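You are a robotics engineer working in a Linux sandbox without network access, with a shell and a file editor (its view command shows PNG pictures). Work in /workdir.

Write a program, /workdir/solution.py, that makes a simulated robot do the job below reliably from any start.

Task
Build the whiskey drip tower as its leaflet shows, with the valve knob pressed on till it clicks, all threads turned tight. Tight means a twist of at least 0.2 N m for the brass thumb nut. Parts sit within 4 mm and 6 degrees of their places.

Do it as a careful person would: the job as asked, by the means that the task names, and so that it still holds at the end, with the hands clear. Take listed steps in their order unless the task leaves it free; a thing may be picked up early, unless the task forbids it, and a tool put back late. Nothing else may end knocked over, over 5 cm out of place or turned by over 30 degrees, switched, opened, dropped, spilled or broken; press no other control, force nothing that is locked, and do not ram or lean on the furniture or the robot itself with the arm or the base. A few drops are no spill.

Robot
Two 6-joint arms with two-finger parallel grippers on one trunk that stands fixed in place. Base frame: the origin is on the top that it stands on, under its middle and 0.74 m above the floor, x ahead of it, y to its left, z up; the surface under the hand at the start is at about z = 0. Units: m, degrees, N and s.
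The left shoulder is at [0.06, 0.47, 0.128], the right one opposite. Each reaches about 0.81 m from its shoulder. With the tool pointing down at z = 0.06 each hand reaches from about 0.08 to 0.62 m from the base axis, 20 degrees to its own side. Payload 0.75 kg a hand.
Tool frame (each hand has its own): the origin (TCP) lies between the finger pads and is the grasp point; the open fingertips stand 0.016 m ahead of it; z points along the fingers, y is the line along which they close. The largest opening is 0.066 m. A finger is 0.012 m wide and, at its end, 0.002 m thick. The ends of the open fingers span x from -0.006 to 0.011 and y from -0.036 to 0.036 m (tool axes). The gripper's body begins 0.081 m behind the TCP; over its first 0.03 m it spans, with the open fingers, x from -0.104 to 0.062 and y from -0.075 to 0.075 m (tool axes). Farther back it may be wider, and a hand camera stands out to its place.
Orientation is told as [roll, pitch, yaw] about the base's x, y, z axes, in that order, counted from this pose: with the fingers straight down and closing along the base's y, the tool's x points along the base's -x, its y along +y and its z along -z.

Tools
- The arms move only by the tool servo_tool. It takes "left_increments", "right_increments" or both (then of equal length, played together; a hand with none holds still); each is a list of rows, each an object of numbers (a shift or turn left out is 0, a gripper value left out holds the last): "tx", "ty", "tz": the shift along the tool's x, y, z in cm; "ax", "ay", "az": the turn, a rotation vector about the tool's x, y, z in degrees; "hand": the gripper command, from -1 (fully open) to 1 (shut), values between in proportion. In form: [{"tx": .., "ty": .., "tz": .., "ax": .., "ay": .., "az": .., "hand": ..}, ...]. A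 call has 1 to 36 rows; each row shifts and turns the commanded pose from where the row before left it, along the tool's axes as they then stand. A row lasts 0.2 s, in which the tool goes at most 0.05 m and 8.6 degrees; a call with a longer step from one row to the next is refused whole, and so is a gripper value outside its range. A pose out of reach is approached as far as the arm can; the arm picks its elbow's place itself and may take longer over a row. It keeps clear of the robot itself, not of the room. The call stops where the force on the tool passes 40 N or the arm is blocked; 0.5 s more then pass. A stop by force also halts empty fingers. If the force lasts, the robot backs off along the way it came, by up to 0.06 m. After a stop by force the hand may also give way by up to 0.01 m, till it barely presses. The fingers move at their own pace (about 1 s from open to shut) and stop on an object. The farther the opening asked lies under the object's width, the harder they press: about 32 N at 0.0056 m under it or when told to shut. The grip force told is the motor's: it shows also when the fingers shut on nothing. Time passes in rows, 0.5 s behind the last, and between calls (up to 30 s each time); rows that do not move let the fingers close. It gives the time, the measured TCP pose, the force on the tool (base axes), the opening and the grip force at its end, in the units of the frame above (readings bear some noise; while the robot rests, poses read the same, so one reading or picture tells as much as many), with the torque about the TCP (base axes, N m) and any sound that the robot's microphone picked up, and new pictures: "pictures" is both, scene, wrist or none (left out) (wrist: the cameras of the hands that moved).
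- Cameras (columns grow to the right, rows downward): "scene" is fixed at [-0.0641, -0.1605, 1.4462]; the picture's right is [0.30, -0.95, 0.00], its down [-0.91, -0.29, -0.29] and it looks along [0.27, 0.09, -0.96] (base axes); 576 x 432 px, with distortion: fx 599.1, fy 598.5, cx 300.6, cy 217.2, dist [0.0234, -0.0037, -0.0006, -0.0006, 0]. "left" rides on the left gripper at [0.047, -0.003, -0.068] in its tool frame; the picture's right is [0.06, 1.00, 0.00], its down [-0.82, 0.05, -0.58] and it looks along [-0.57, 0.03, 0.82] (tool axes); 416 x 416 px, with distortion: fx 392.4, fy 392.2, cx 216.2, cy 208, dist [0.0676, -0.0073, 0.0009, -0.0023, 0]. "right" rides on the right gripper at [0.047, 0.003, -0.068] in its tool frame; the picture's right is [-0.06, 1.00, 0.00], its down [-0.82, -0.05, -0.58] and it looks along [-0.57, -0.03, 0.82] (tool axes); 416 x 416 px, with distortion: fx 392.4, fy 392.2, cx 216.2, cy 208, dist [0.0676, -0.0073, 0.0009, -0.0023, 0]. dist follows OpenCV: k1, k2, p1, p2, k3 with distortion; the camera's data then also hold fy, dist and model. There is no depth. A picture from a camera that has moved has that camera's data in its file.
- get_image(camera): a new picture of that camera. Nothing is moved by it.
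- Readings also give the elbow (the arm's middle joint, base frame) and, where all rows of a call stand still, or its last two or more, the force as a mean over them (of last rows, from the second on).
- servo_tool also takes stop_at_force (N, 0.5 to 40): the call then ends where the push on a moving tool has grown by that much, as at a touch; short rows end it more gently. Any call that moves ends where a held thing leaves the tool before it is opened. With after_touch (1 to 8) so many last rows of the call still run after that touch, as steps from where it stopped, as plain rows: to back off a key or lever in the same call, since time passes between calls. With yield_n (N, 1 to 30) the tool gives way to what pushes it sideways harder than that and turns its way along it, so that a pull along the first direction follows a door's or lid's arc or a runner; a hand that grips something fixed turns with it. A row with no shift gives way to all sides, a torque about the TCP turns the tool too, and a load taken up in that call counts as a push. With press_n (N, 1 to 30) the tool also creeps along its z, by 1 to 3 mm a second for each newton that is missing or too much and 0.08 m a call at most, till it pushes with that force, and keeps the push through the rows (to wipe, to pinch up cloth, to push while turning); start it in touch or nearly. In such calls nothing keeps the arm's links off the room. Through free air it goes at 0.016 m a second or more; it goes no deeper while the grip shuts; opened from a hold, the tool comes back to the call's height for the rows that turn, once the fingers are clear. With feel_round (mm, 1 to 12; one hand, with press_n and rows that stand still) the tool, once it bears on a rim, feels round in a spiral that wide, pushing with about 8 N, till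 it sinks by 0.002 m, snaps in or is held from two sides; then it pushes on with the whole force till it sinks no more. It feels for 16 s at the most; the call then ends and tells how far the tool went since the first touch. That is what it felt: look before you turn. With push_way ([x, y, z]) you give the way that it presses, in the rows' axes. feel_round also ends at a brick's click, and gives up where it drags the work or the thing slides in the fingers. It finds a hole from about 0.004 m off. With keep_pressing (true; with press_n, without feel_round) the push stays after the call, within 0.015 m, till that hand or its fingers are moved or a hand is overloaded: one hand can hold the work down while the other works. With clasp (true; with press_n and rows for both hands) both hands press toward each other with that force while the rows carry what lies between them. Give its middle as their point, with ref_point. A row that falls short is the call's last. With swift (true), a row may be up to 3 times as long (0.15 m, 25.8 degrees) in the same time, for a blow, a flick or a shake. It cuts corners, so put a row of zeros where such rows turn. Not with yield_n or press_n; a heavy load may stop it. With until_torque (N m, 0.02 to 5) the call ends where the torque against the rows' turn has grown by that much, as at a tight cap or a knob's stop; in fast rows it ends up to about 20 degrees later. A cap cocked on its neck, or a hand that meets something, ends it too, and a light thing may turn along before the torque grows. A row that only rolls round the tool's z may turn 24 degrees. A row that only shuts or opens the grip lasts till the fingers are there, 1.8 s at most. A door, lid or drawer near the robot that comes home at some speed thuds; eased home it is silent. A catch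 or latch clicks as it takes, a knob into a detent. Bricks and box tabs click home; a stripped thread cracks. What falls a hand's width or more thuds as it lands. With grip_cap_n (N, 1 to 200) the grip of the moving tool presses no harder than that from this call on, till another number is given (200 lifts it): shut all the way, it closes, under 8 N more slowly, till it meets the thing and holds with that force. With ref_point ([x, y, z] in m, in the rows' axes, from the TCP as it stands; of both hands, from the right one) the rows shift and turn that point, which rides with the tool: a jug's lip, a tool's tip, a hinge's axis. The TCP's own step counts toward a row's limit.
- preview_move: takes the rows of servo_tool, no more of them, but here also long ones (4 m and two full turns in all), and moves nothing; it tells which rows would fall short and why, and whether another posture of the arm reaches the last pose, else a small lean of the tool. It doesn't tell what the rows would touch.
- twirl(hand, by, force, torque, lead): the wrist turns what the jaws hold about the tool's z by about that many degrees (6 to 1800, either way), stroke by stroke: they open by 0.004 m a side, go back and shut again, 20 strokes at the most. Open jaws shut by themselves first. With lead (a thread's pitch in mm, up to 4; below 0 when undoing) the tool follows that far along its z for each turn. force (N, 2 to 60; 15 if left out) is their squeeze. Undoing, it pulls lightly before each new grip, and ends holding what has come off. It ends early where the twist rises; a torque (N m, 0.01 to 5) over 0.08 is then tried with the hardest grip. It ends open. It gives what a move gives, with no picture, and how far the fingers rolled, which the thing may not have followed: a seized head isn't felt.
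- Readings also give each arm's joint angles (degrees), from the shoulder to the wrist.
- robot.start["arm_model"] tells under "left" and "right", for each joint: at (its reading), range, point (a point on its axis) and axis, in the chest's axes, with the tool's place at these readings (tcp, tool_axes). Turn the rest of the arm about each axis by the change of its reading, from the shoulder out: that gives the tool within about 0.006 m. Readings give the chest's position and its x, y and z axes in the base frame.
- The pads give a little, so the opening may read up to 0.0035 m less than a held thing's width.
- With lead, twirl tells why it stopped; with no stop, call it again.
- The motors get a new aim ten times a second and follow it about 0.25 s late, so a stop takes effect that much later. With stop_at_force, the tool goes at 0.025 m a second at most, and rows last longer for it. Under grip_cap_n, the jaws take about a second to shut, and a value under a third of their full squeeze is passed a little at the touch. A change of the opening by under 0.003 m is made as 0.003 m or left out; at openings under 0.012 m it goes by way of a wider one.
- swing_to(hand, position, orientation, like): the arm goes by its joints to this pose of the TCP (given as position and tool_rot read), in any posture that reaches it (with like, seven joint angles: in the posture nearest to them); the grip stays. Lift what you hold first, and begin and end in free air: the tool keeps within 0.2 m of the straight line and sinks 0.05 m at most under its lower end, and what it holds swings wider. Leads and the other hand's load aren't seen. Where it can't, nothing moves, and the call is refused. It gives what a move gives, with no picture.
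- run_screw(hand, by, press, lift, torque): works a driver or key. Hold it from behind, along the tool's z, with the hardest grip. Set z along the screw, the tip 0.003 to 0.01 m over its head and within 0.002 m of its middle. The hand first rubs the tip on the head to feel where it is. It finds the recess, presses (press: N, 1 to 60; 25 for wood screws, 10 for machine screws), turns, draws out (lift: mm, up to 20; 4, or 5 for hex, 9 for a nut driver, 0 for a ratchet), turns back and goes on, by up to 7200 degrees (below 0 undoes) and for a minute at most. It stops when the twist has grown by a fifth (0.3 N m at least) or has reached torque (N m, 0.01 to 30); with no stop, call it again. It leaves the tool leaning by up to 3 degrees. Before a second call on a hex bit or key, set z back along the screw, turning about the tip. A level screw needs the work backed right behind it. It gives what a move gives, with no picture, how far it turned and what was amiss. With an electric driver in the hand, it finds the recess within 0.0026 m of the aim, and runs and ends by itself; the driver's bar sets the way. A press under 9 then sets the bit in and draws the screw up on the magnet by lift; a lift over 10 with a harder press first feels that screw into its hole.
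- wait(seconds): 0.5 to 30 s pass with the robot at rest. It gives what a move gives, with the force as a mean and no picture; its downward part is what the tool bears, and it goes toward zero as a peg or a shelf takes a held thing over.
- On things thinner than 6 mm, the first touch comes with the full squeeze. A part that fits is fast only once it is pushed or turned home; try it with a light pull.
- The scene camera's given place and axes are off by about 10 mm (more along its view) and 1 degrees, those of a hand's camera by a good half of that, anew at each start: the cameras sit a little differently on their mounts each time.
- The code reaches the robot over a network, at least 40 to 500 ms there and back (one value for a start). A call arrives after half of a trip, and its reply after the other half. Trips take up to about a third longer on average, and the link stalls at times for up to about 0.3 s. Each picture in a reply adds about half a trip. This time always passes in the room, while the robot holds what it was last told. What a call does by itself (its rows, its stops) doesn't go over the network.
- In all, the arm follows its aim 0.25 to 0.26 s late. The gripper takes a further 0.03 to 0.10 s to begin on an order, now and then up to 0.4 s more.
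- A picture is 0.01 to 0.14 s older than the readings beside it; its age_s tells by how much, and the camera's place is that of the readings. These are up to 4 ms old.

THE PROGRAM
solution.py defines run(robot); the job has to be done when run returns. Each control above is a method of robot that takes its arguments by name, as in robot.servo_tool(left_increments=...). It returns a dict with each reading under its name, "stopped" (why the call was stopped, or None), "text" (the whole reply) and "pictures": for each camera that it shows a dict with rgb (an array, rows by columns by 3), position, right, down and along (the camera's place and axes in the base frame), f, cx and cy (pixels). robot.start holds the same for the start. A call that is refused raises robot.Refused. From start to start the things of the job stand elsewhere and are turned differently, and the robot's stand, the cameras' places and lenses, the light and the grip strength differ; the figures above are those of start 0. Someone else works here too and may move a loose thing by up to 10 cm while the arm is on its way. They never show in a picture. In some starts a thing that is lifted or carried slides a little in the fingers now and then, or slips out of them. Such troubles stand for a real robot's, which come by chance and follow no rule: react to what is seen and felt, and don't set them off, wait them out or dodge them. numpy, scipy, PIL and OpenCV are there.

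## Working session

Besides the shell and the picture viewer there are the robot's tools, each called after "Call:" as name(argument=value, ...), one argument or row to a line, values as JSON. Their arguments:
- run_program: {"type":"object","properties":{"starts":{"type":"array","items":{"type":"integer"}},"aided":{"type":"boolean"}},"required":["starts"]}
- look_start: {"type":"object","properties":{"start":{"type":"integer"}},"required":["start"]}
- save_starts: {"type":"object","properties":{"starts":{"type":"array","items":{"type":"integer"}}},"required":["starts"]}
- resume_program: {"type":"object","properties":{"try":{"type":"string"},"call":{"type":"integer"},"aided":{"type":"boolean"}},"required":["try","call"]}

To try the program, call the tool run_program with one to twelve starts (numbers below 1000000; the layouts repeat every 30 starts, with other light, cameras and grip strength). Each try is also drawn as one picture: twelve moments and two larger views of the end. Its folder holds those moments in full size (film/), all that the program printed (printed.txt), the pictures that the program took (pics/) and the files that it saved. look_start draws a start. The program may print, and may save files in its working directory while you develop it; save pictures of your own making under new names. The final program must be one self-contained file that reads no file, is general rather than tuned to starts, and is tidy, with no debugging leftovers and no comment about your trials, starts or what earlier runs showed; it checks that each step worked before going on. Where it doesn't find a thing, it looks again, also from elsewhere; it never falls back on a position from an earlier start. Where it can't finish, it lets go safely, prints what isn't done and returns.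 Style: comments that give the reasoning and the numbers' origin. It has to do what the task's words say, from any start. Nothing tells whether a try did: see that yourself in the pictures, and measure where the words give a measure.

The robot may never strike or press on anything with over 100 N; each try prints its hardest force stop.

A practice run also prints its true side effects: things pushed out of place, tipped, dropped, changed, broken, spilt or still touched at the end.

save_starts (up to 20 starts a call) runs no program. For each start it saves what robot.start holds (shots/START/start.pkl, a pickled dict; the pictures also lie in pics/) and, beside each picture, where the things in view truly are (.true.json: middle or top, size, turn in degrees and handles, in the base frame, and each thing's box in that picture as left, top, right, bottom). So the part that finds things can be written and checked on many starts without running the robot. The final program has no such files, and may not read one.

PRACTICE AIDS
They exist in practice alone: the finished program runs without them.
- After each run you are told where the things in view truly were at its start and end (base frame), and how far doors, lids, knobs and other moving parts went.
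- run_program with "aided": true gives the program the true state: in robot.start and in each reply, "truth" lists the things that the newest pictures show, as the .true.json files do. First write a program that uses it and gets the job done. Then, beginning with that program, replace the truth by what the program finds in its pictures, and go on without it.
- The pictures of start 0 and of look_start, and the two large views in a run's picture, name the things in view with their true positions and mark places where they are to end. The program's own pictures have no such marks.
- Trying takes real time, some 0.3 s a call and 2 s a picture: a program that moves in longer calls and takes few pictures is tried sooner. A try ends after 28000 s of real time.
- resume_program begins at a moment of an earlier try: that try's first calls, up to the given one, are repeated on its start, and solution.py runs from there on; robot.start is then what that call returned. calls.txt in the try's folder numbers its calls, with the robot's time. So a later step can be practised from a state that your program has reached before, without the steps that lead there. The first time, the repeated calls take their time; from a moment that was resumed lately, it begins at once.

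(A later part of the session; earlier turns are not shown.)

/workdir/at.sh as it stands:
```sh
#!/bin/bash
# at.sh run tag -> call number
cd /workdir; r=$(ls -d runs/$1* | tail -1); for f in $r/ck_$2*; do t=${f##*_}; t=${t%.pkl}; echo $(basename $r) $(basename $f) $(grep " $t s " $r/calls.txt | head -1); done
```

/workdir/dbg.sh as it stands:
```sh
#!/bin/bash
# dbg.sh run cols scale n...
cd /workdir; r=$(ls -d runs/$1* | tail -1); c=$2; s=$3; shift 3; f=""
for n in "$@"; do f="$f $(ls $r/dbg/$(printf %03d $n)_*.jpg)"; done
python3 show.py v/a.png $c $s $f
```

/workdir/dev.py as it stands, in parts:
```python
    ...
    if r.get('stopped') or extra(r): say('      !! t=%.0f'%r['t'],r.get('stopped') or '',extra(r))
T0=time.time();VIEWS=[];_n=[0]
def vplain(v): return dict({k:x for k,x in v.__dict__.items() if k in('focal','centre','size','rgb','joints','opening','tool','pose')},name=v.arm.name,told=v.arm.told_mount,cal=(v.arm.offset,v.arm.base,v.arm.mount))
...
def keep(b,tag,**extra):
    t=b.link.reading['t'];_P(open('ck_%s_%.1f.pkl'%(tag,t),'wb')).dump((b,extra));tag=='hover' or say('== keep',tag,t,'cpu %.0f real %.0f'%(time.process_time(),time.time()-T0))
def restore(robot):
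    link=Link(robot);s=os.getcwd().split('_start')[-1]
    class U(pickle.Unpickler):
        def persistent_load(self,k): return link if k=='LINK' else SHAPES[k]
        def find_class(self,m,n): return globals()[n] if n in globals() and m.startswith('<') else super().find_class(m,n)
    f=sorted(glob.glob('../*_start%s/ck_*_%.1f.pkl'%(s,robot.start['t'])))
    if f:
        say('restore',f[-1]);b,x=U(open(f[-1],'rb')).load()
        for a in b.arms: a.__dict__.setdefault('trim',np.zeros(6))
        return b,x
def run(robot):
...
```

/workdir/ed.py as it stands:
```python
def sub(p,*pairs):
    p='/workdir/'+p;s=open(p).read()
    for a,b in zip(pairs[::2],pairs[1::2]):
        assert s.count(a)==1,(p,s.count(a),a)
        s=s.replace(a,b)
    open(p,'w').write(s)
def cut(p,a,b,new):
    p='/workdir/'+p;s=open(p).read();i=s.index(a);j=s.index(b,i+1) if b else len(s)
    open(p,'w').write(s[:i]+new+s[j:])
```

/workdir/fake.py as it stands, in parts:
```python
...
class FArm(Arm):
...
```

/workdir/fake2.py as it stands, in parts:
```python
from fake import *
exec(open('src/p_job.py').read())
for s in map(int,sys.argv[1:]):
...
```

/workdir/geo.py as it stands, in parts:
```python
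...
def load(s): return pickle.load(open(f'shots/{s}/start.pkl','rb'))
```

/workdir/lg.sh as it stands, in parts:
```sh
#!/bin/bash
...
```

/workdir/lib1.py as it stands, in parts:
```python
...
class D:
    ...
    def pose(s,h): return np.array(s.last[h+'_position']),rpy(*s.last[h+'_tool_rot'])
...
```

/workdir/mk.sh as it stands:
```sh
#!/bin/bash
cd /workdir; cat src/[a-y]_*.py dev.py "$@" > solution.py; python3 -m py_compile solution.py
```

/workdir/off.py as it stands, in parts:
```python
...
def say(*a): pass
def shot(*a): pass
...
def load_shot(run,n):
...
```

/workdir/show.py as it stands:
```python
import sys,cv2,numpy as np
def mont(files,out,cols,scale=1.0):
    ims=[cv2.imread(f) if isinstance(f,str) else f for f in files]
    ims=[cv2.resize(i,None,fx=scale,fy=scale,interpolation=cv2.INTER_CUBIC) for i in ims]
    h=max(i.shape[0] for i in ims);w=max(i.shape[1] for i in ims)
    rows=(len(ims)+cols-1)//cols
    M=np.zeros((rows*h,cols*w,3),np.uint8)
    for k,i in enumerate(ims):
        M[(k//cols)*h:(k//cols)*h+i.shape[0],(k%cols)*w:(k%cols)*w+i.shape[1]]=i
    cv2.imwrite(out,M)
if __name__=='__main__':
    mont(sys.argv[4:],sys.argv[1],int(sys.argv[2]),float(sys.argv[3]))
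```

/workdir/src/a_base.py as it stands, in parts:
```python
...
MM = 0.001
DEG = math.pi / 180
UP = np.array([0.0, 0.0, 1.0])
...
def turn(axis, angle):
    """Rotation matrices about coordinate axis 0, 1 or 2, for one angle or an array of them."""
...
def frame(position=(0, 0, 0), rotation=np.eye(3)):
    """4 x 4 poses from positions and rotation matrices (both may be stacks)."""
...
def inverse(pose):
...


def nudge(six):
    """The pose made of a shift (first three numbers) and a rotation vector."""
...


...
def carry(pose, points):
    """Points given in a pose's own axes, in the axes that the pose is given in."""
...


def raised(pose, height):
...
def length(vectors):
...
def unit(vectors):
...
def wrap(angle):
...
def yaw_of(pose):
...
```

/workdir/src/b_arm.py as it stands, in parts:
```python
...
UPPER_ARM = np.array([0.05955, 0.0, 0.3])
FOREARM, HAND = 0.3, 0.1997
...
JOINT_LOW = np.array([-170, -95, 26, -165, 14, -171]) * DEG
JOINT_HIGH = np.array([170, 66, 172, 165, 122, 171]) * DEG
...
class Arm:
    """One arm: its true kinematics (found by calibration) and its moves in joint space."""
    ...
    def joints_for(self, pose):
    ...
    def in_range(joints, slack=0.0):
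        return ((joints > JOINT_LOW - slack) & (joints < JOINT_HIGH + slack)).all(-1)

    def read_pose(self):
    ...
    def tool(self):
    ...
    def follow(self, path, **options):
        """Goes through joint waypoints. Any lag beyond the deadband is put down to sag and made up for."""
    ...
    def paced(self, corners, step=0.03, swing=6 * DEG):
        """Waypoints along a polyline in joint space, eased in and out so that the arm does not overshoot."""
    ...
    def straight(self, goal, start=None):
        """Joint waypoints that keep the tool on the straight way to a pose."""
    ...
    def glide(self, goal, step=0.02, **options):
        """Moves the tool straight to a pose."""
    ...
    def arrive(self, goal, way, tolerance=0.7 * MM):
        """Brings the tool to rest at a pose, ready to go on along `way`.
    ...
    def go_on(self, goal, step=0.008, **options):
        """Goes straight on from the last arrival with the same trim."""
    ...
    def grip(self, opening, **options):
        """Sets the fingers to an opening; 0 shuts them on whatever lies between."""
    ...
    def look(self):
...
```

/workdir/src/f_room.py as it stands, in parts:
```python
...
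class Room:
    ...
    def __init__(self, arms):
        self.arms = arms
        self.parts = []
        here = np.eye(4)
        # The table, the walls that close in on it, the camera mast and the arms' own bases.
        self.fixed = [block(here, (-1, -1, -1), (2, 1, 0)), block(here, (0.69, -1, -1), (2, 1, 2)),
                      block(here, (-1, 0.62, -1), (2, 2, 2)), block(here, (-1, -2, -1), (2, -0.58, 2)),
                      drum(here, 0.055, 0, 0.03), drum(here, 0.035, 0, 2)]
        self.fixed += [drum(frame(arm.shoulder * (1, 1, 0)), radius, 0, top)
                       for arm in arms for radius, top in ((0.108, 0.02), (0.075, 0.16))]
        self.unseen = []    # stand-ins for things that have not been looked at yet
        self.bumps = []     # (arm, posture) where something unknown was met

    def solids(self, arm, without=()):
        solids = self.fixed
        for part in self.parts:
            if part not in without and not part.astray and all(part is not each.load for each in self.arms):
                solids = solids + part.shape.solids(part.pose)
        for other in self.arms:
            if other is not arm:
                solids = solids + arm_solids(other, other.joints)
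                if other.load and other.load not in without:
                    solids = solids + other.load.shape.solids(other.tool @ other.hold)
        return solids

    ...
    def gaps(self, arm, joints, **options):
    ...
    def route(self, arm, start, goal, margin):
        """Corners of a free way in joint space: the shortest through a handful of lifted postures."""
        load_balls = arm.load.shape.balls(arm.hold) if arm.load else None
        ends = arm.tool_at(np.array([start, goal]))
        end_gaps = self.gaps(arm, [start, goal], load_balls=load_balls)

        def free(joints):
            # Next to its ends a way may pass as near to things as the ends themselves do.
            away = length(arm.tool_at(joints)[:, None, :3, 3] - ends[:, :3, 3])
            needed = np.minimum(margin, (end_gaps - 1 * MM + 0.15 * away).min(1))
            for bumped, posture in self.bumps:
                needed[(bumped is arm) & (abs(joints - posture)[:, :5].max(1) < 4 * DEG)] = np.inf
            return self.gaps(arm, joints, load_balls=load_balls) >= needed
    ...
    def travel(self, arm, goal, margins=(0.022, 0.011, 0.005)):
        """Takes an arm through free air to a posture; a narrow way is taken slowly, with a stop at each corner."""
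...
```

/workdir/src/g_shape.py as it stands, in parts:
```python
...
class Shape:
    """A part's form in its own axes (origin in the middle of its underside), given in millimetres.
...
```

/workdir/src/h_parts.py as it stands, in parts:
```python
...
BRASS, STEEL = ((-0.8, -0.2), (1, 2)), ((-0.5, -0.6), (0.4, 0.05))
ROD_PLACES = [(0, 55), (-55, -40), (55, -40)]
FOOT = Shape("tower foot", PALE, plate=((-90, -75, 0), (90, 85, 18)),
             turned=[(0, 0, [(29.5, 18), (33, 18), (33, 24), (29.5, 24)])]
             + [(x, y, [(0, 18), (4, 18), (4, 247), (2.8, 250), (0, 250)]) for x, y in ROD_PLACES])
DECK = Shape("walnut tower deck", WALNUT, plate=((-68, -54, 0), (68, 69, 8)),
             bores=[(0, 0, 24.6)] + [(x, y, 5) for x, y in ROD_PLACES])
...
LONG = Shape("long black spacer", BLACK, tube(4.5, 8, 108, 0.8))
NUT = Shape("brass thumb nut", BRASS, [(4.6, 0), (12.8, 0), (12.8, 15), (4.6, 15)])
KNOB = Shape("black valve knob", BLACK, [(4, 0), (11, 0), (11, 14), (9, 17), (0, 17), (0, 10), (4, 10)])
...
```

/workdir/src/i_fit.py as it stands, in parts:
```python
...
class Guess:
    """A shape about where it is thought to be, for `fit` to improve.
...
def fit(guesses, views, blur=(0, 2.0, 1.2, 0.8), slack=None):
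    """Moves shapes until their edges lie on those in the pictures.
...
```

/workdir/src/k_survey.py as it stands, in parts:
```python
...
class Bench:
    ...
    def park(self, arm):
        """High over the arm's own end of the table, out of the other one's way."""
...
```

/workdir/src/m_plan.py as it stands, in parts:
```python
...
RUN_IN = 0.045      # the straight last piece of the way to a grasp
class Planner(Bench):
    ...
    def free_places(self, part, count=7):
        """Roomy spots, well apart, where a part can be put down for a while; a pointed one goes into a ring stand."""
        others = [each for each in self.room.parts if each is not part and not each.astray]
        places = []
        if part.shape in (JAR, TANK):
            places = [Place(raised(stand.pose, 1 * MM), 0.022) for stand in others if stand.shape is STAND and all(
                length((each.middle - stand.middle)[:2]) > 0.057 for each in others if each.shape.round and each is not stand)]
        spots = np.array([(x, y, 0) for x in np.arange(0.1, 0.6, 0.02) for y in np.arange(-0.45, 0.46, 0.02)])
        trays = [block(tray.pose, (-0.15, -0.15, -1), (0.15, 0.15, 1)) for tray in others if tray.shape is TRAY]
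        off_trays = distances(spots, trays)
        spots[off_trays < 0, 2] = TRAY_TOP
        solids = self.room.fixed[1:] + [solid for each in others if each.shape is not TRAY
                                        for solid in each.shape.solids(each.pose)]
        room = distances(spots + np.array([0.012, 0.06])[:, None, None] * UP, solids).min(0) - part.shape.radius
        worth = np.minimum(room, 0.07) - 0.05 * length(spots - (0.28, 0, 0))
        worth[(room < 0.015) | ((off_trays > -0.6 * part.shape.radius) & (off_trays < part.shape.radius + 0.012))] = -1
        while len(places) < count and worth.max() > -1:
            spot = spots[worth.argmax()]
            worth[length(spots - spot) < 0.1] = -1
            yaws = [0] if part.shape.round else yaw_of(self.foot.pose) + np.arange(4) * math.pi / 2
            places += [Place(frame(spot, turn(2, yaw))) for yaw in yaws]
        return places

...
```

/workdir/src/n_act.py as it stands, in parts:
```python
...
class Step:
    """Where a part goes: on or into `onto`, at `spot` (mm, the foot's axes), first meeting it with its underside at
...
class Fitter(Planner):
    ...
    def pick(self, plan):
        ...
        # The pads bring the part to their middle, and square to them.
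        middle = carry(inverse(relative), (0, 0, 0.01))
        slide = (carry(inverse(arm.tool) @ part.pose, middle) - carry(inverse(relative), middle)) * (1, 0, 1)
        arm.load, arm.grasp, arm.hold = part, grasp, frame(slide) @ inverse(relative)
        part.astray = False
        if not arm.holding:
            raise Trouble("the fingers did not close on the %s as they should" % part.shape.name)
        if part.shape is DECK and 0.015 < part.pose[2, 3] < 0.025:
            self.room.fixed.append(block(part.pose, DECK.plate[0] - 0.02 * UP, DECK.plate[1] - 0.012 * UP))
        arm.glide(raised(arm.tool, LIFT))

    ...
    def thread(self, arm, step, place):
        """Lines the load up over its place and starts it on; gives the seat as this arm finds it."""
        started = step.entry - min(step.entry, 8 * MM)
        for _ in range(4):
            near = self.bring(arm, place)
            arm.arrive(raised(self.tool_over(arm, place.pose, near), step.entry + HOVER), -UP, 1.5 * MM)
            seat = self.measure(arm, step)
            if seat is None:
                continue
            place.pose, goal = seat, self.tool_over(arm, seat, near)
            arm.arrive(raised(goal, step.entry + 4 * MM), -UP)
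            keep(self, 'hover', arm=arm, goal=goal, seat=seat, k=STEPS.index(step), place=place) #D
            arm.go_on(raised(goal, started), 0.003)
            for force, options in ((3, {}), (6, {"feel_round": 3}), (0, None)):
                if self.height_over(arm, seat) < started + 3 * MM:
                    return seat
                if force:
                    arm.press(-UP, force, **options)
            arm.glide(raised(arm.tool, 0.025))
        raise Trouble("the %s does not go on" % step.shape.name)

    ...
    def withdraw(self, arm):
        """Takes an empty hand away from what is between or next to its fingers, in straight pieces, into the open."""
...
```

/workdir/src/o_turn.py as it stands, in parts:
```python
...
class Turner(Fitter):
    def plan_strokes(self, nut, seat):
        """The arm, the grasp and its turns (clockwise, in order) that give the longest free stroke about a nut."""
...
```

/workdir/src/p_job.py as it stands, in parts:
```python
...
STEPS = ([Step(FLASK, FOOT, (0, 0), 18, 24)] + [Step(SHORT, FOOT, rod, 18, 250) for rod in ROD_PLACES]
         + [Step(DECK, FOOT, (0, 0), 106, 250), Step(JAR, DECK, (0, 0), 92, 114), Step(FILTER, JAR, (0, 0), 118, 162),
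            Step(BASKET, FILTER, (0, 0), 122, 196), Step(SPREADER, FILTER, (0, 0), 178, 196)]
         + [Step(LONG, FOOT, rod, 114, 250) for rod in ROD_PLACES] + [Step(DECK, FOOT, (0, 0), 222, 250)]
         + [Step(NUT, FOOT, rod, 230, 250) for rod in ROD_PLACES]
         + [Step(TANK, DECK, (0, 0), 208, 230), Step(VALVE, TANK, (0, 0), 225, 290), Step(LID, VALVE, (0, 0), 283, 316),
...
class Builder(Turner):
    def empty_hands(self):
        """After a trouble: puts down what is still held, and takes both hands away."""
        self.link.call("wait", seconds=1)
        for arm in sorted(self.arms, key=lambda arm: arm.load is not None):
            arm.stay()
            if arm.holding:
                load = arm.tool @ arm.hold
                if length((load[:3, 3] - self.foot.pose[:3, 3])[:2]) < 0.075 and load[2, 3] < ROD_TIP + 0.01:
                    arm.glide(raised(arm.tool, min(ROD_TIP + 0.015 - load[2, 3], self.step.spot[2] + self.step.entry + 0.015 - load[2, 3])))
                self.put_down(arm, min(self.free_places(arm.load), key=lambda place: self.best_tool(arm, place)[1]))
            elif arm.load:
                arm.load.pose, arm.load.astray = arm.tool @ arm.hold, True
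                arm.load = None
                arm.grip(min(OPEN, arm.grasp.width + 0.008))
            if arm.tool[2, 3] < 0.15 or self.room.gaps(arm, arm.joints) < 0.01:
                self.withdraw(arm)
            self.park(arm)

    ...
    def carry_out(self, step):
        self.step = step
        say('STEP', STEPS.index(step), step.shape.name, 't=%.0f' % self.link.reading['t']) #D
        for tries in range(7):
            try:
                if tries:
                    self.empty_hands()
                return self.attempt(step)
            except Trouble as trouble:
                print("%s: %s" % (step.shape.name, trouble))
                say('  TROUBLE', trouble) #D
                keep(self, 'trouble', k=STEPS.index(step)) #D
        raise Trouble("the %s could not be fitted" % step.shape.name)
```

View /workdir/v/a.png

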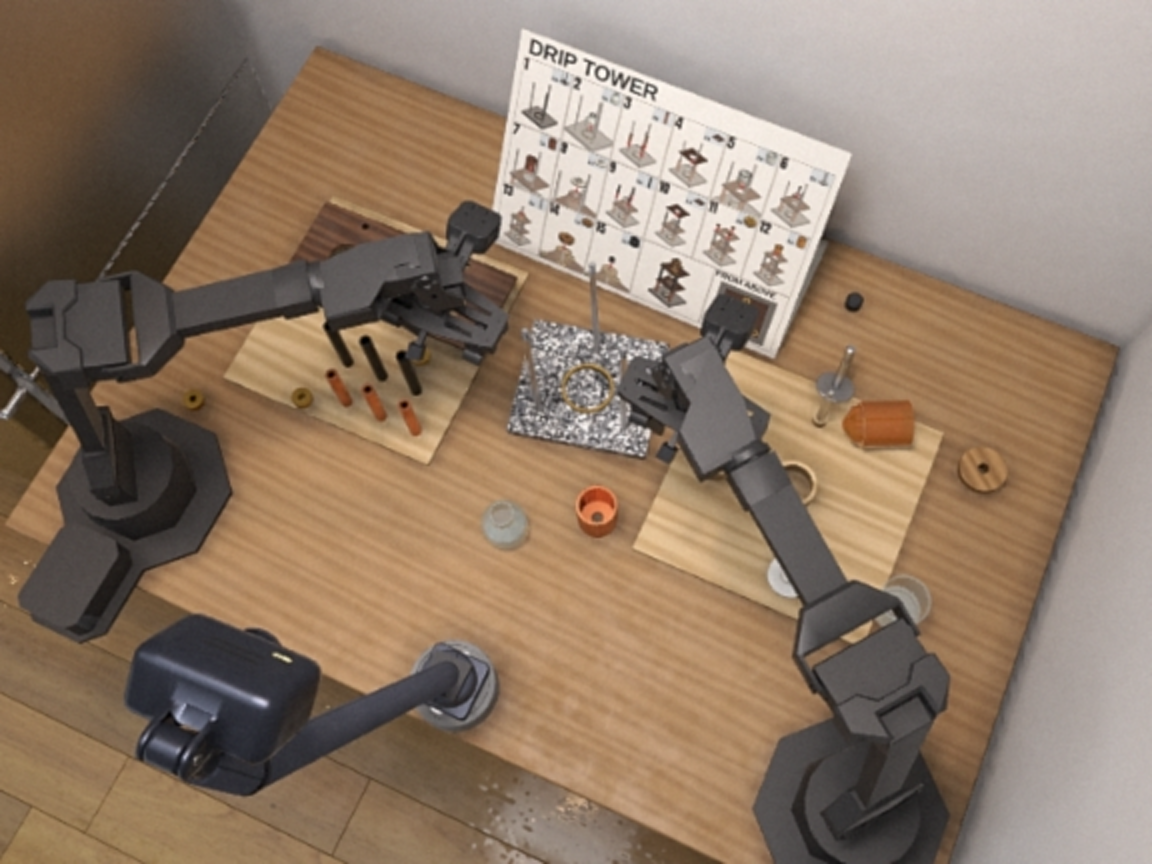

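```bash
cd /workdir && python3 - <<'E'
from ed import *
sub('src/b_arm.py','''        return ((joints > JOINT_LOW - slack) & (joints < JOINT_HIGH + slack)).all(-1)
''','''        """Whether postures keep to the ranges, with the block on the gripper off the forearm and the wrist off
        the waist's axis, where the waist's angle would be left to chance."""
        _, lift, elbow, _, bend, roll = np.moveaxis(joints, -1, 0)
        outward = turn(1, lift)[..., 0, :] @ UPPER_ARM + FOREARM * np.sin(lift + elbow)
        return (((joints > JOINT_LOW - slack) & (joints < JOINT_HIGH + slack)).all(-1) & (outward > 0.08 - 0.3 * slack)
                & (bend < 102 * DEG + np.maximum(abs(roll) - 45 * DEG, 0) + slack))
''')
sub('src/f_room.py',"if part not in without and not part.astray and all(","if part not in without and all(")
sub('src/p_job.py',"                arm.load.pose, arm.load.astray = arm.tool @ arm.hold, True\n","                arm.load.pose, arm.load.astray = frame((arm.tool @ arm.hold)[:3, 3] * (1, 1, 0)), True\n")
sub('dev.py',"    if f:\n","    f=[x for x in f if 'trouble' not in x] or f\n    if f:\n")
E
cat > t18.py <<'E'
from fake import *
for s in range(40):
    st=pickle.load(open('shots/%d/start.pkl'%s,'rb'));o=[]
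    for n in('left','right'):
        class L: reading=st
        arm=Arm(L,n);start=arm.tool;outward = unit((start[:3, 3] - arm.shoulder) * (1, 1, 0));r=None
        for lean in range(0, 60, 8):
            goal = frame((*start[:2, 3], 0.32), nudge(np.r_[0, 0, 0, np.cross(outward, UP) * lean * DEG])[:3, :3] @ start[:3, :3])
            if arm.in_range(arm.straight(goal), 3 * DEG).all() and arm.in_range(arm.joints_for(goal)): r=lean;break
        o.append((r,(arm.joints/DEG)[4:].round()))
    if s<12 or None in (o[0][0],o[1][0]): print(s,o)
a=FArm('left');print(a.q/DEG,a.in_range(a.q))
E
python3 t18.py
```

```text
0 [(8, array([96., 52.])), (8, array([100.,  50.]))]
1 [(24, array([110.,  63.])), (8, array([102.,  36.]))]
2 [(16, array([103.,  46.])), (8, array([98., 39.]))]
3 [(16, array([104.,  46.])), (8, array([95., 50.]))]
4 [(8, array([106.,  53.])), (8, array([97., 38.]))]
5 [(16, array([99., 45.])), (8, array([91., 40.]))]
6 [(8, array([93., 51.])), (8, array([97., 50.]))]
7 [(8, array([105.,  52.])), (8, array([102.,  50.]))]
8 [(32, array([109.,  45.])), (8, array([98., 50.]))]
9 [(8, array([105.,  52.])), (8, array([96., 33.]))]
10 [(8, array([110.,  61.])), (8, array([99., 50.]))]
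11 [(8, array([96., 52.])), (8, array([94., 51.]))]
[ 14.3  -19.02  90.43  -2.49  98.89  13.71] True
```

```bash
cd /workdir && python3 - <<'E'
from ed import *
sub('src/b_arm.py',"np.maximum(abs(roll) - 45 * DEG, 0) + slack","np.maximum(abs(roll) - 35 * DEG, 0) / 2 + slack")
sub('src/f_room.py',"end_gaps = self.gaps(arm, [start, goal], load_balls=load_balls)","end_gaps = np.maximum(self.gaps(arm, [start, goal], load_balls=load_balls), -0.012)")
sub('src/k_survey.py','''            if arm.in_range(arm.straight(goal), 3 * DEG).all() and arm.in_range(arm.joints_for(goal)):
                arm.glide(goal)
''','''            path = arm.straight(goal)
            if arm.in_range(path, 8 * DEG).all() and arm.in_range(path[-1]):
                arm.follow(arm.paced(path, 0.02))
''')
sub('src/p_job.py',"for tries in range(7):","for tries in range(TRIES):")
sub('dev.py',"T0=time.time()","TRIES=2;T0=time.time()")
E
./mk.sh e11.py
```

```text
(no output)
```

Call:
resume_program(
  try="021_start6",
  call=574,
)

```text
start 6: the program ran to its end; ended at 1753 s after 225 calls; force stops 0; side effects: none; picture: runs/024_start6/film.png
truly, at the start (base frame, m): tower foot middle [0.411, 0.016, 0.125], turned -77.0 degrees; catch flask middle [0.2, 0.033, 0.034], turned 88.0 degrees; short copper spacer middle [0.269, 0.194, 0.052], turned -90.0 degrees; long black spacer middle [0.319, 0.219, 0.062], turned -90.0 degrees; short copper spacer middle [0.269, 0.244, 0.052], turned -90.0 degrees; long black spacer middle [0.319, 0.269, 0.062], turned -90.0 degrees; short copper spacer middle [0.269, 0.294, 0.052], turned -90.0 degrees; long black spacer middle [0.319, 0.319, 0.062], turned -90.0 degrees; walnut tower deck middle [0.451, 0.386, 0.024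], turned -90.0 degrees; walnut tower deck middle [0.451, 0.234, 0.024], turned -90.0 degrees; clear spice jar middle [0.297, -0.439, 0.035], turned -88.0 degrees; stem filter middle [0.553, -0.272, 0.045], turned -108.0 degrees; spice basket middle [0.259, -0.065, 0.028], turned 50.0 degrees; drip spreader middle [0.286, -0.309, 0.016], turned -42.0 degrees; amber whiskey tank middle [0.502, -0.335, 0.037], turned -155.0 degrees; valve rod middle [0.49, -0.27, 0.057], turned -90.0 degrees
truly, at the end (base frame, m): tower foot middle [0.411, 0.016, 0.125], turned -77.0 degrees; long black spacer middle [0.461, 0.027, 0.168], turned 174.0 degrees; short copper spacer middle [0.356, 0.06, 0.062], turned -108.0 degrees; long black spacer middle [0.356, 0.06, 0.168], turned 133.0 degrees; short copper spacer middle [0.379, -0.048, 0.062], turned -148.0 degrees; long black spacer middle [0.38, -0.048, 0.168], turned 170.0 degrees; walnut tower deck middle [0.414, 0.017, 0.11], turned -78.0 degrees; walnut tower deck middle [0.457, 0.234, 0.024], turned -91.0 degrees; clear spice jar middle [0.407, 0.017, 0.127], turned 72.0 degrees; stem filter middle [0.406, 0.016, 0.157], turned -144.0 degrees; spice basket middle [0.406, 0.016, 0.15], turned 124.0 degrees; drip spreader middle [0.407, 0.016, 0.186], turned 24.0 degrees; amber whiskey tank middle [0.502, -0.335, 0.037], turned -155.0 degrees; valve rod middle [0.49, -0.27, 0.057], turned -90.0 degrees; tank lid middle [0.508, -0.478, 0.01], turned 52.0 degrees; brass thumb nut middle [0.19, 0.475, 0.008], turned 48.0 degrees
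walnut tower deck: the left arm was stopped: stopped in row 4 (left hand): the held thing left the tool; the commanded pose is now the measured one
walnut tower deck: the walnut tower deck is nowhere to be seen
```

```bash
cd /workdir; ./lg.sh 024 3 | cut -c1-180 | head -90
```

```text
#### 024_start6
restore ../021_start6/ck_done10_1317.5.pkl
STEP 11 long black spacer t=1318
 plan left lean -50 w 16.0 cost 0.7 fall 0 from [320.63 319.48 8.02] 
 refit [ 0.8 0.45 -1.59] z 6.4 tilt 0.3 score 0.84 0.84 #1
 refit [-0.19 -0.29 0.27] z 6.7 tilt 0.2 score 0.81 0.68 #2
 arrive [-0.07 0.61 1.12]
 arrive [ 0.11 -0.19 -0.52]
 go_on [-0.6 0.28 0.35] F [-0.3 -1.4 2.6]
 gripped 14.6 32.9 [ 0.71 0.58 -0.75]
 in hand [-0.39 0.24 -0.07] [ 0.15 0.02 -0.14] score 0.84 0.84 #3
 arrive [-2.15 5.02 3.44]
 arrive [-0.28 -0.3 1.3 ]
 measure: load-entry [-0.27 0.59 10.11] tilt [-0.05 -0.05] seat moved [-0.49 0.29 -0.01] scores 0.91 0.67 [-54, 60, 140] #4
 arrive [-0.76 0.75 -1.16]
 arrive [ 0.11 0.43 -0.66]
 go_on [0.11 0.85 0.06] F [ 4.9 -8.6 4.1]
 go_on [0.13 0.41 0.07] F [ 4.9 -7.5 3.7]
 go_on [ 0.4 0.46 -0.24] F [ 5.4 -6.9 3.5]
 go_on [-0.11 0.71 -0.23] F [ 4. -7.1 1.9]
 go_on [-0.32 0.97 -0.45] F [ 4.4 -6. 1.5]
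 go_on [ 0. -0.07 -0.83] F [ 3.8 -7.2 1.7]
 go_on [-0.14 0.92 -1.02] F [-0.3 0.8 2.4]
 go_on [-0.04 0.27 -0.56] F [ 0.5 -1.7 1.8]
 go_on [-0.62 -0.1 -0.47] F [ 0.5 -0.7 1.6]
 go_on [-0.42 0.68 -0.84] F [-0.1 -1.3 2.7]
 press [ 0.43 -0.33 -2.68] F [-1.3 3.8 9.4]
 lowered to -0.3
 inspect [0. 0. 0.] tilt 0.0 score 0.00 #5
 inspect [-0.06 -0.08 -0.38] tilt 0.2 score 0.80 #6
== keep done11 1428.4 cpu 3 real 162
STEP 12 walnut tower deck t=1428
 plan left lean -44 w 44.4 cost 0.1 fall 0 from [445.67 234.15 19.81] 
 refit [ 0.06 -0.19 -0.26] z 19.6 tilt 0.2 score 0.85 0.84 #7
 refit [ 0.39 -0.05 0.01] z 19.6 tilt 0.2 score 0.85 0.87 #8
 arrive [2.1 1.15 3.28]
 arrive [-0.19 -0.22 0.8 ]
 arrive [ 0.03 -0.49 -0.47]
 go_on [ 1.32 -0.2 1.54] F [-4.4 1.5 0.7]
 gripped 43.9 32.5 [-0.22 0.05 -1.14]
 !! t=1467 stopped in row 4 (left hand): the held thing left the tool; the commanded pose is now the measured one stopped in row 4 (left hand): the held thing left the tool; the co
 TROUBLE the left arm was stopped: stopped in row 4 (left hand): the held thing left the tool; the commanded pose is now the measured one
== keep trouble 1467.3 cpu 4 real 191
 TROUBLE the walnut tower deck is nowhere to be seen
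== keep trouble 1753.2 cpu 15 real 395
Traceback (most recent call last):
 File "solution.py", line 2106, in run
 try: run1(robot)
 



^^^^^^^
 File "solution.py", line 2119, in run1
 b.carry_out(STEPS[k]);keep(b,'done%d'%k,k=k)
 










^^^^^^^^^^
 File "solution.py", line 2060, in carry_out
 raise Trouble("the %s could not be fitted" % step.shape.name)
<run_path>.Trouble: the walnut tower deck could not be fitted
```

```bash
cd /workdir && python3 - <<'E'
from ed import *
sub('src/f_room.py',"        self.unseen = []    # stand-ins","        self.pegs = []      # what the decks lay on\n        self.unseen = []    # stand-ins","        solids = self.fixed\n","        solids = self.fixed + self.pegs\n")
sub('src/n_act.py',"self.room.fixed.append(","self.room.pegs.append(")
sub('src/m_plan.py',"solids = self.room.fixed[1:] + [solid","solids = self.room.fixed[1:] + self.room.pegs + [solid")
sub('dev.py',"        for a in b.arms: a.__dict__.setdefault('trim',np.zeros(6))\n","        if not hasattr(b.room,'pegs'): b.room.pegs=[b.room.fixed.pop()]\n")
sub('dev.py',"TRIES=2","TRIES=3")
E
./mk.sh e11.py
```

```text
(no output)
```

Call:
resume_program(
  try="021_start6",
  call=574,
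)

```text
start 6: the program ran to its end; ended at 1621 s after 134 calls; force stops 0; side effects: none; picture: runs/025_start6/film.png
truly, at the start (base frame, m): tower foot middle [0.411, 0.016, 0.125], turned -77.0 degrees; catch flask middle [0.2, 0.033, 0.034], turned 88.0 degrees; short copper spacer middle [0.269, 0.194, 0.052], turned -90.0 degrees; long black spacer middle [0.319, 0.219, 0.062], turned -90.0 degrees; short copper spacer middle [0.269, 0.244, 0.052], turned -90.0 degrees; long black spacer middle [0.319, 0.269, 0.062], turned -90.0 degrees; short copper spacer middle [0.269, 0.294, 0.052], turned -90.0 degrees; long black spacer middle [0.319, 0.319, 0.062], turned -90.0 degrees; walnut tower deck middle [0.451, 0.386, 0.024], turned -90.0 degrees; walnut tower deck middle [0.451, 0.234, 0.024], turned -90.0 degrees; clear spice jar middle [0.297, -0.439, 0.035], turned -88.0 degrees; stem filter middle [0.553, -0.272, 0.045], turned -108.0 degrees; spice basket middle [0.259, -0.065, 0.028], turned 50.0 degrees; drip spreader middle [0.286, -0.309, 0.016], turned -42.0 degrees; amber whiskey tank middle [0.502, -0.335, 0.037], turned -155.0 degrees; valve rod middle [0.49, -0.27, 0.057], turned -90.0 degrees
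truly, at the end (base frame, m): tower foot middle [0.411, 0.016, 0.125], turned -77.0 degrees; long black spacer middle [0.461, 0.027, 0.168], turned 174.0 degrees; short copper spacer middle [0.356, 0.06, 0.062], turned -108.0 degrees; long black spacer middle [0.356, 0.06, 0.168], turned 133.0 degrees; short copper spacer middle [0.379, -0.048, 0.062], turned -148.0 degrees; long black spacer middle [0.38, -0.048, 0.168], turned 170.0 degrees; walnut tower deck middle [0.414, 0.017, 0.11], turned -78.0 degrees; walnut tower deck middle [0.413, 0.017, 0.226], turned -77.0 degrees; clear spice jar middle [0.407, 0.017, 0.127], turned 72.0 degrees; stem filter middle [0.406, 0.016, 0.157], turned -144.0 degrees; spice basket middle [0.406, 0.016, 0.15], turned 124.0 degrees; drip spreader middle [0.407, 0.016, 0.186], turned 24.0 degrees; amber whiskey tank middle [0.502, -0.335, 0.037], turned -155.0 degrees; valve rod middle [0.49, -0.27, 0.057], turned -90.0 degrees; tank lid middle [0.508, -0.478, 0.01], turned 52.0 degrees; brass thumb nut middle [0.19, 0.475, 0.008], turned 48.0 degrees
```

```bash
cd /workdir; ./lg.sh 025 3 | cut -c1-180 | sed -n '/STEP 12/,$p' | head -90
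```

```text
STEP 12 walnut tower deck t=1429
 plan left lean -44 w 44.4 cost 0.1 fall 0 from [445.67 234.15 19.81] 
 refit [-0.07 -0.44 -0.02] z 19.8 tilt 0.2 score 0.84 0.84 #7
 refit [ 0.36 -0.07 -0.17] z 19.6 tilt 0.1 score 0.86 0.88 #8
 arrive [1.05 0.65 4.31]
 arrive [-0.66 -0.23 0.64]
 arrive [-0.04 -0.66 0.2 ]
 go_on [ 1.32 -0.82 0.48] F [-4.8 1.1 0.5]
 gripped 43.9 32.4 [-0.92 0.51 -0.78]
 in hand [-0.77 0.08 -0.96] [-0.24 0.06 0.24] score 0.84 0.84 #9
 arrive [-0.91 3.55 -2.52]
 arrive [-0.19 0.76 0.38]
 measure: load-entry [-0.49 -0.09 11.17] tilt [ 0.03 -0.26] seat moved [-0.92 -0.27 0.41] scores 0.77 0.68 [-76, 80, 0] yaw 0.20 #10
 arrive [ 0.86 1.03 -0.34]
 arrive [ 1.22 0.62 -0.56]
 arrive [ 0.62 0.52 -0.36]
 arrive [0.94 0.72 0.17]
 go_on [ 0.59 -0.63 -5.68] F [ 6.6 -4.1 1.6]
 press [ 0.42 0.11 -13.61] F [ 6.4 -4.8 2.2]
 go_on [ 0.04 -0.31 -4.55] F [ 6.4 -4.1 4.3]
 go_on [ 0.05 -0.66 -3.39] F [ 5.9 -3.8 1.6]
 press [-0.03 -0.03 -0.86] F [ 7. -3.5 6. ]
 lowered to -0.1
 inspect [-1.52 0.72 -0.14] tilt 0.2 score 0.86 #11
== keep done12 1518.0 cpu 4 real 256
left 44 True
 refit [-1.5 0.5 -0.69] z 7.3 tilt 1.5 score 0.72 0.72 #12
 refit [ 0.14 1.5 -0.69] z 6.7 tilt 2.0 score 0.74 0.70 #13
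 arrive [ 0.12 -0.85 0.28]
 go_on [ 1.26 1.01 -1.87] F [-2.8 -1.5 9.3]
 gripped 24.2 32.8 [-0.53 0.3 0.75]
 in hand [-0.39 0.4 -0.8 ] [-0.05 0.02 -0.04] score 0.64 0.64 #14
 arrive [-4.01 1.9 7.01]
 arrive [0.18 0.3 0.59]
 measure: load-entry [-0.33 -1.44 11.16] tilt [0.44 1.4 ] seat moved [-0.27 0.63 0.09] scores 0.68 0.61 [-85, 40, 120] #15
 arrive [ 0.03 -0.42 -0.03]
== keep nuthover 1589.1 cpu 6 real 324
 go_on [ 0.17 -0.15 -0.12] F [ 8.1 -4.5 2. ]
h 20.134027196187535
 go_on [-0.07 -0.16 -1.5 ] F [ 7.1 -5.7 3.1]
h 18.518646040628333
 go_on [ 0.38 0.33 -2.51] F [ 6.8 -4.7 2.2]
h 16.52535342931091
 press [-0.18 -0.34 -9.47] F [ 6.6 -4.2 3.9]
h 7.086322774473825
== keep nuton 1594.7 cpu 6 real 336
placed nut z over deck 7.18 tilt 0.7 0.5695834725686407 0.8350888081158272 #16
== keep nutfree 1620.7 cpu 7 real 359
left -44 13
```

```bash
cd /workdir && ./dbg.sh 025 1 0.9 15 16; ./at.sh 025 nut; ./at.sh 025 done
```

```text
025_start6 ck_nutfree_1620.7.pkl 708 1620.7 s servo_tool
025_start6 ck_nuthover_1589.1.pkl 696 1589.1 s servo_tool
025_start6 ck_nuton_1594.7.pkl 700 1594.7 s servo_tool
025_start6 ck_done11_1429.2.pkl 626 1429.2 s servo_tool
025_start6 ck_done12_1518.0.pkl 667 1518.0 s servo_tool
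```

View /workdir/v/a.png

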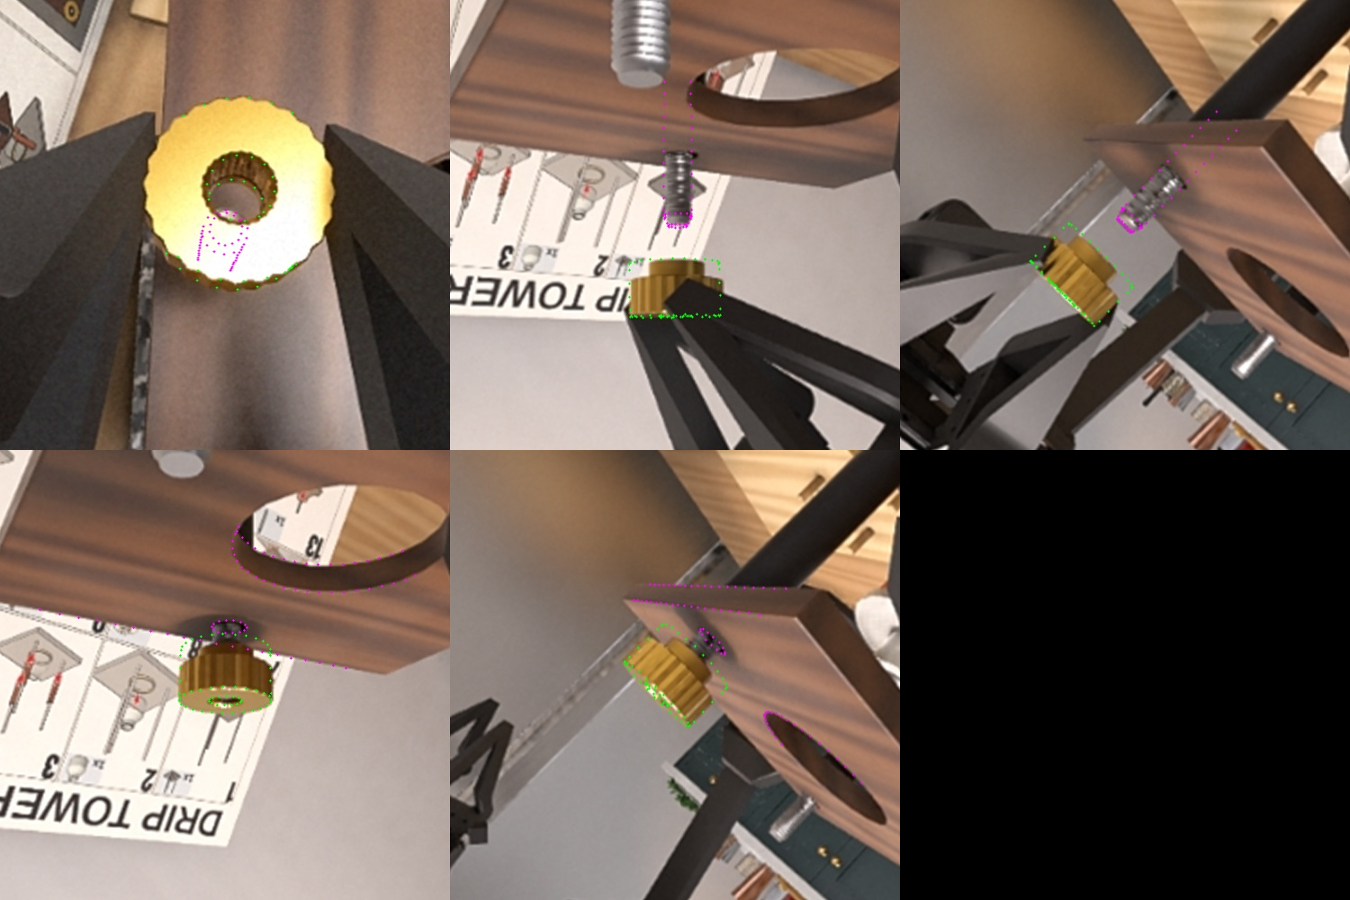

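```bash
cd /workdir && python3 - <<'E'
from off import *
V,G=load_shot('025',15);V2,G2=load_shot('025',16)
for r,h in itertools.product((6.5,7,7.5,8),(4.5,5,5.5)):
    S=Shape("n",BRASS,[(4.6,0),(r,0),(r,h),(12.8,h),(12.8,15),(4.6,15)])
    print(r,h,[round(fit([Guess(S,g[0][1],MM,DEG)],v,(1.2,.8))[0].score,3) for v,g in((V[1:],G),(V2,G2))],end=';')
E
cat > e12.py <<'E'
def mom(arm): return np.array(arm.link.reading[arm.name+'_moment'])
def run1(robot):
    b,x=restore(robot);nut,seat=x['nut'],x['seat']
    arm,grasp,spins=b.plan_strokes(nut,seat);say(arm.name,grasp.lean,len(spins))
    def see(tag):
        v=arm.look();d=max([p for p in b.room.parts if p.shape is DECK],key=lambda p:p.pose[2,3])
        g=Guess(NUT,nut.pose,1.5*MM,DEG);t=Guess(DECK,d.pose,1.5*MM,.2*DEG,hiding=NUT.solids(nut.pose),focus=(nut.middle,.06))
        fit([g,t],[v]);say(tag,'nut',(g.pose[:3,3]-seat[:3,3])/MM,'deck',(carry(t.pose@inverse(d.pose),seat[:3,3])-seat[:3,3])/MM,'%.2f %.2f'%(g.score,t.score));shot(tag,fit.views,[g,t]);return g.pose
    arm.grip(grasp.opening)
    def tools(): return frame(nut.pose[:3,3],seat[:3,:3])@spins@grasp.tool
    b.room.travel(arm,arm.joints_for(tools()[0]@frame((0,0,-RUN_IN))));see('far')
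    arm.arrive(tools()[0]@frame((0,0,-.02)),tools()[0][:3,2]);arm.go_on(tools()[0])
    for k in range(16):
        nut.pose[2,3]=see('s%d'%k)[2,3];T=tools();e0=arm.tool[:3,3]-T[0,:3,3]
        arm.grip(0);m0=mom(arm);w=arm.width;t=arm.link.reading['t']
        try: arm.follow(arm.paced(arm.joints_for(T[1:])),until_torque=0.3)
        except Stopped as s: say('stop')
        turned=wrap(yaw_of(arm.tool@inverse(grasp.tool))-yaw_of(T[0]@inverse(grasp.tool)));j=np.argmin(length(arm.joints_for(T)-arm.joints))
        say(k,'e0',e0/MM,'w %.1f %.1f'%(w/MM,arm.width/MM),'m0',m0,'m1',mom(arm),'F',arm.force,'turned %.0f'%(turned/DEG),'e1',(arm.tool[:3,3]-T[j,:3,3])/MM,'t',t)
        arm.grip(grasp.opening)
        arm.follow(arm.paced(arm.joints_for(T[j::-1])))
        keep(b,'stroke%d'%k,nut=nut,seat=seat,k=12)
    see('end');b.withdraw(arm);b.park(arm)
E
python3 - <<'E'
from ed import *
sub('src/h_parts.py','[(4.6, 0), (12.8, 0), (12.8, 15), (4.6, 15)]','[(4.6, 0), (7.3, 0), (7.3, 5), (12.8, 5), (12.8, 15), (4.6, 15)]')
E
./mk.sh e12.py
```

```text
6.5 4.5 [0.677, 0.649];6.5 5 [0.711, 0.71];6.5 5.5 [0.707, 0.725];7 4.5 [0.695, 0.666];7 5 [0.721, 0.717];7 5.5 [0.72, 0.736];7.5 4.5 [0.716, 0.673];7.5 5 [0.738, 0.724];7.5 5.5 [0.729, 0.738];8 4.5 [0.708, 0.666];8 5 [0.731, 0.712];8 5.5 [0.717, 0.726];
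```

Call:
resume_program(
  try="025_start6",
  call=708,
)

```text
start 6: the program ran to its end; ended at 1622 s after 0 calls; force stops 0; side effects: none; picture: runs/026_start6/film.png
truly, at the start (base frame, m): tower foot middle [0.411, 0.016, 0.125], turned -77.0 degrees; catch flask middle [0.2, 0.033, 0.034], turned 88.0 degrees; short copper spacer middle [0.269, 0.194, 0.052], turned -90.0 degrees; long black spacer middle [0.319, 0.219, 0.062], turned -90.0 degrees; short copper spacer middle [0.269, 0.244, 0.052], turned -90.0 degrees; long black spacer middle [0.319, 0.269, 0.062], turned -90.0 degrees; short copper spacer middle [0.269, 0.294, 0.052], turned -90.0 degrees; long black spacer middle [0.319, 0.319, 0.062], turned -90.0 degrees; walnut tower deck middle [0.451, 0.386, 0.024], turned -90.0 degrees; walnut tower deck middle [0.451, 0.234, 0.024], turned -90.0 degrees; clear spice jar middle [0.297, -0.439, 0.035], turned -88.0 degrees; stem filter middle [0.553, -0.272, 0.045], turned -108.0 degrees; spice basket middle [0.259, -0.065, 0.028], turned 50.0 degrees; drip spreader middle [0.286, -0.309, 0.016], turned -42.0 degrees; amber whiskey tank middle [0.502, -0.335, 0.037], turned -155.0 degrees; valve rod middle [0.49, -0.27, 0.057], turned -90.0 degrees
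truly, at the end (base frame, m): tower foot middle [0.43, 0.034, 0.125], turned -92.0 degrees; long black spacer middle [0.481, 0.033, 0.168], turned 159.0 degrees; short copper spacer middle [0.388, 0.091, 0.062], turned -123.0 degrees; long black spacer middle [0.388, 0.091, 0.168], turned 119.0 degrees; short copper spacer middle [0.383, -0.02, 0.062], turned -163.0 degrees; long black spacer middle [0.384, -0.019, 0.168], turned 135.0 degrees; walnut tower deck middle [0.432, 0.035, 0.11], turned -92.0 degrees; walnut tower deck middle [0.451, 0.234, 0.024], turned -90.0 degrees; clear spice jar middle [0.426, 0.036, 0.127], turned 57.0 degrees; stem filter middle [0.426, 0.036, 0.157], turned -159.0 degrees; spice basket middle [0.426, 0.036, 0.15], turned 109.0 degrees; drip spreader middle [0.426, 0.036, 0.186], turned 9.0 degrees; amber whiskey tank middle [0.502, -0.335, 0.037], turned -155.0 degrees; valve rod middle [0.49, -0.27, 0.057], turned -90.0 degrees; tank lid middle [0.508, -0.478, 0.01], turned 52.0 degrees; brass thumb nut middle [0.19, 0.475, 0.008], turned 48.0 degrees
```

```bash
cd /workdir; ./lg.sh 026 3 | grep -v '== keep' | cut -c1-220 | head -90
```

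```text
#### 026_start6
Traceback (most recent call last):
 File "solution.py", line 2107, in run
 try: run1(robot)
 



^^^^^^^
 File "solution.py", line 2113, in run1
 b,x=restore(robot);nut,seat=x['nut'],x['seat']
 ^^^
TypeError: cannot unpack non-iterable NoneType object
```

```bash
cd /workdir && ls runs/026_start6/film; diff <(cut -d' ' -f1-4 runs/026_start6/calls.txt) <(cut -d' ' -f1-4 runs/025_start6/calls.txt) | head -8; sed -n '574,580p;624,640p' runs/026_start6/calls.txt | cut -c1-150; python3 show.py v/a.png 2 1 $(ls runs/026_start6/film/*.png | tail -4)
```

```text
00_1315s.png
01_1315s.png
02_1387s.png
03_1387s.png
04_1460s.png
05_1460s.png
06_1538s.png
07_1538s.png
08_1622s.png
09_1622s.png
10_1622s.png
11_1622s.png
592,625c592,625
< 592 1360.2 s servo_tool
< 593 1360.7 s get_image
< 594 1362.2 s servo_tool
< 595 1364.6 s servo_tool
< 596 1367.2 s servo_tool
< 597 1368.7 s servo_tool
< 598 1372.4 s servo_tool
574 1317.5 s servo_tool
575 1319.6 s servo_tool
576 1321.8 s servo_tool
577 1326.3 s servo_tool
578 1329.5 s servo_tool
579 1332.6 s servo_tool
580 1333.0 s get_image
624 1421.5 s servo_tool
625 1422.0 s get_image
626 1429.2 s servo_tool
627 1429.6 s get_image
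628 1437.9 s servo_tool
629 1440.4 s servo_tool
630 1441.6 s servo_tool
631 1444.3 s servo_tool
632 1444.7 s get_image
633 1446.2 s servo_tool
634 1450.9 s servo_tool
635 1451.3 s get_image
636 1452.8 s servo_tool
637 1455.5 s servo_tool
638 1458.0 s servo_tool
639 1460.5 s servo_tool
640 1462.5 s servo_tool
```

View /workdir/v/a.png

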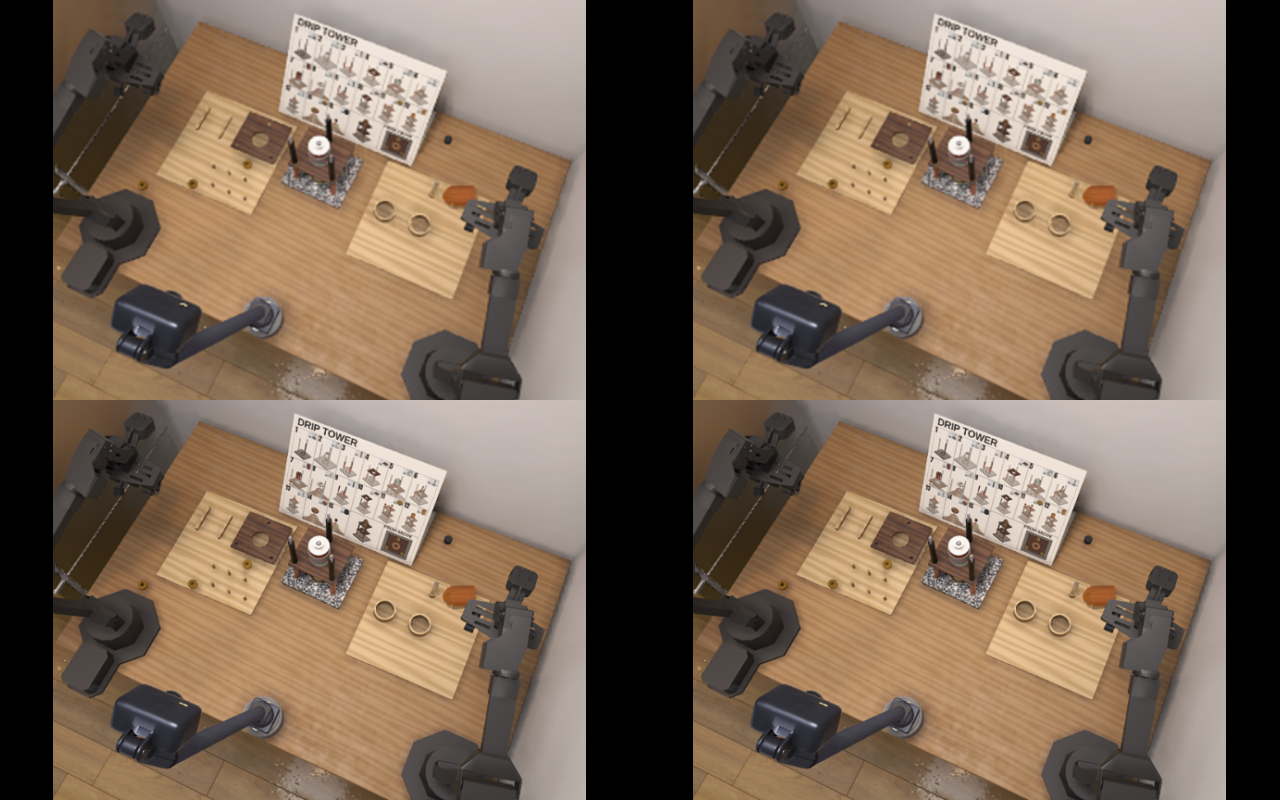

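```bash
cd /workdir && python3 - <<'E'
from ed import *
sub('src/h_parts.py','(7.3, 0), (7.3, 5), (12.8, 5)','(7.5, 0), (7.5, 5.2), (12.8, 5.2)')
s=open('e12.py').read()
s=s.replace("    b,x=restore(robot);nut,seat=x['nut'],x['seat']\n",'''    b,x=restore(robot)
    for k in (11,12): b.carry_out(STEPS[k])
    b.carry_out(Step(NUT, FOOT, ROD_PLACES[0], 237, 250))
    nut=[p for p in b.room.parts if p.shape is NUT and p.fitted][0];seat=raised(nut.pose,-7*MM)
    for a in b.arms: b.park(a)
''')
s+='''    for k in (16,17,18,19): b.carry_out(STEPS[k])
'''
open('e12.py','w').write(s)
sub('src/p_job.py',"say('STEP', STEPS.index(step), ","say('STEP', '-', ","keep(self, 'trouble', k=STEPS.index(step))","keep(self, 'trouble')")
sub('src/n_act.py',"            keep(self, 'hover', arm=arm, goal=goal, seat=seat, k=STEPS.index(step), place=place) #D\n","")
E
./mk.sh e12.py
```

```text
(no output)
```

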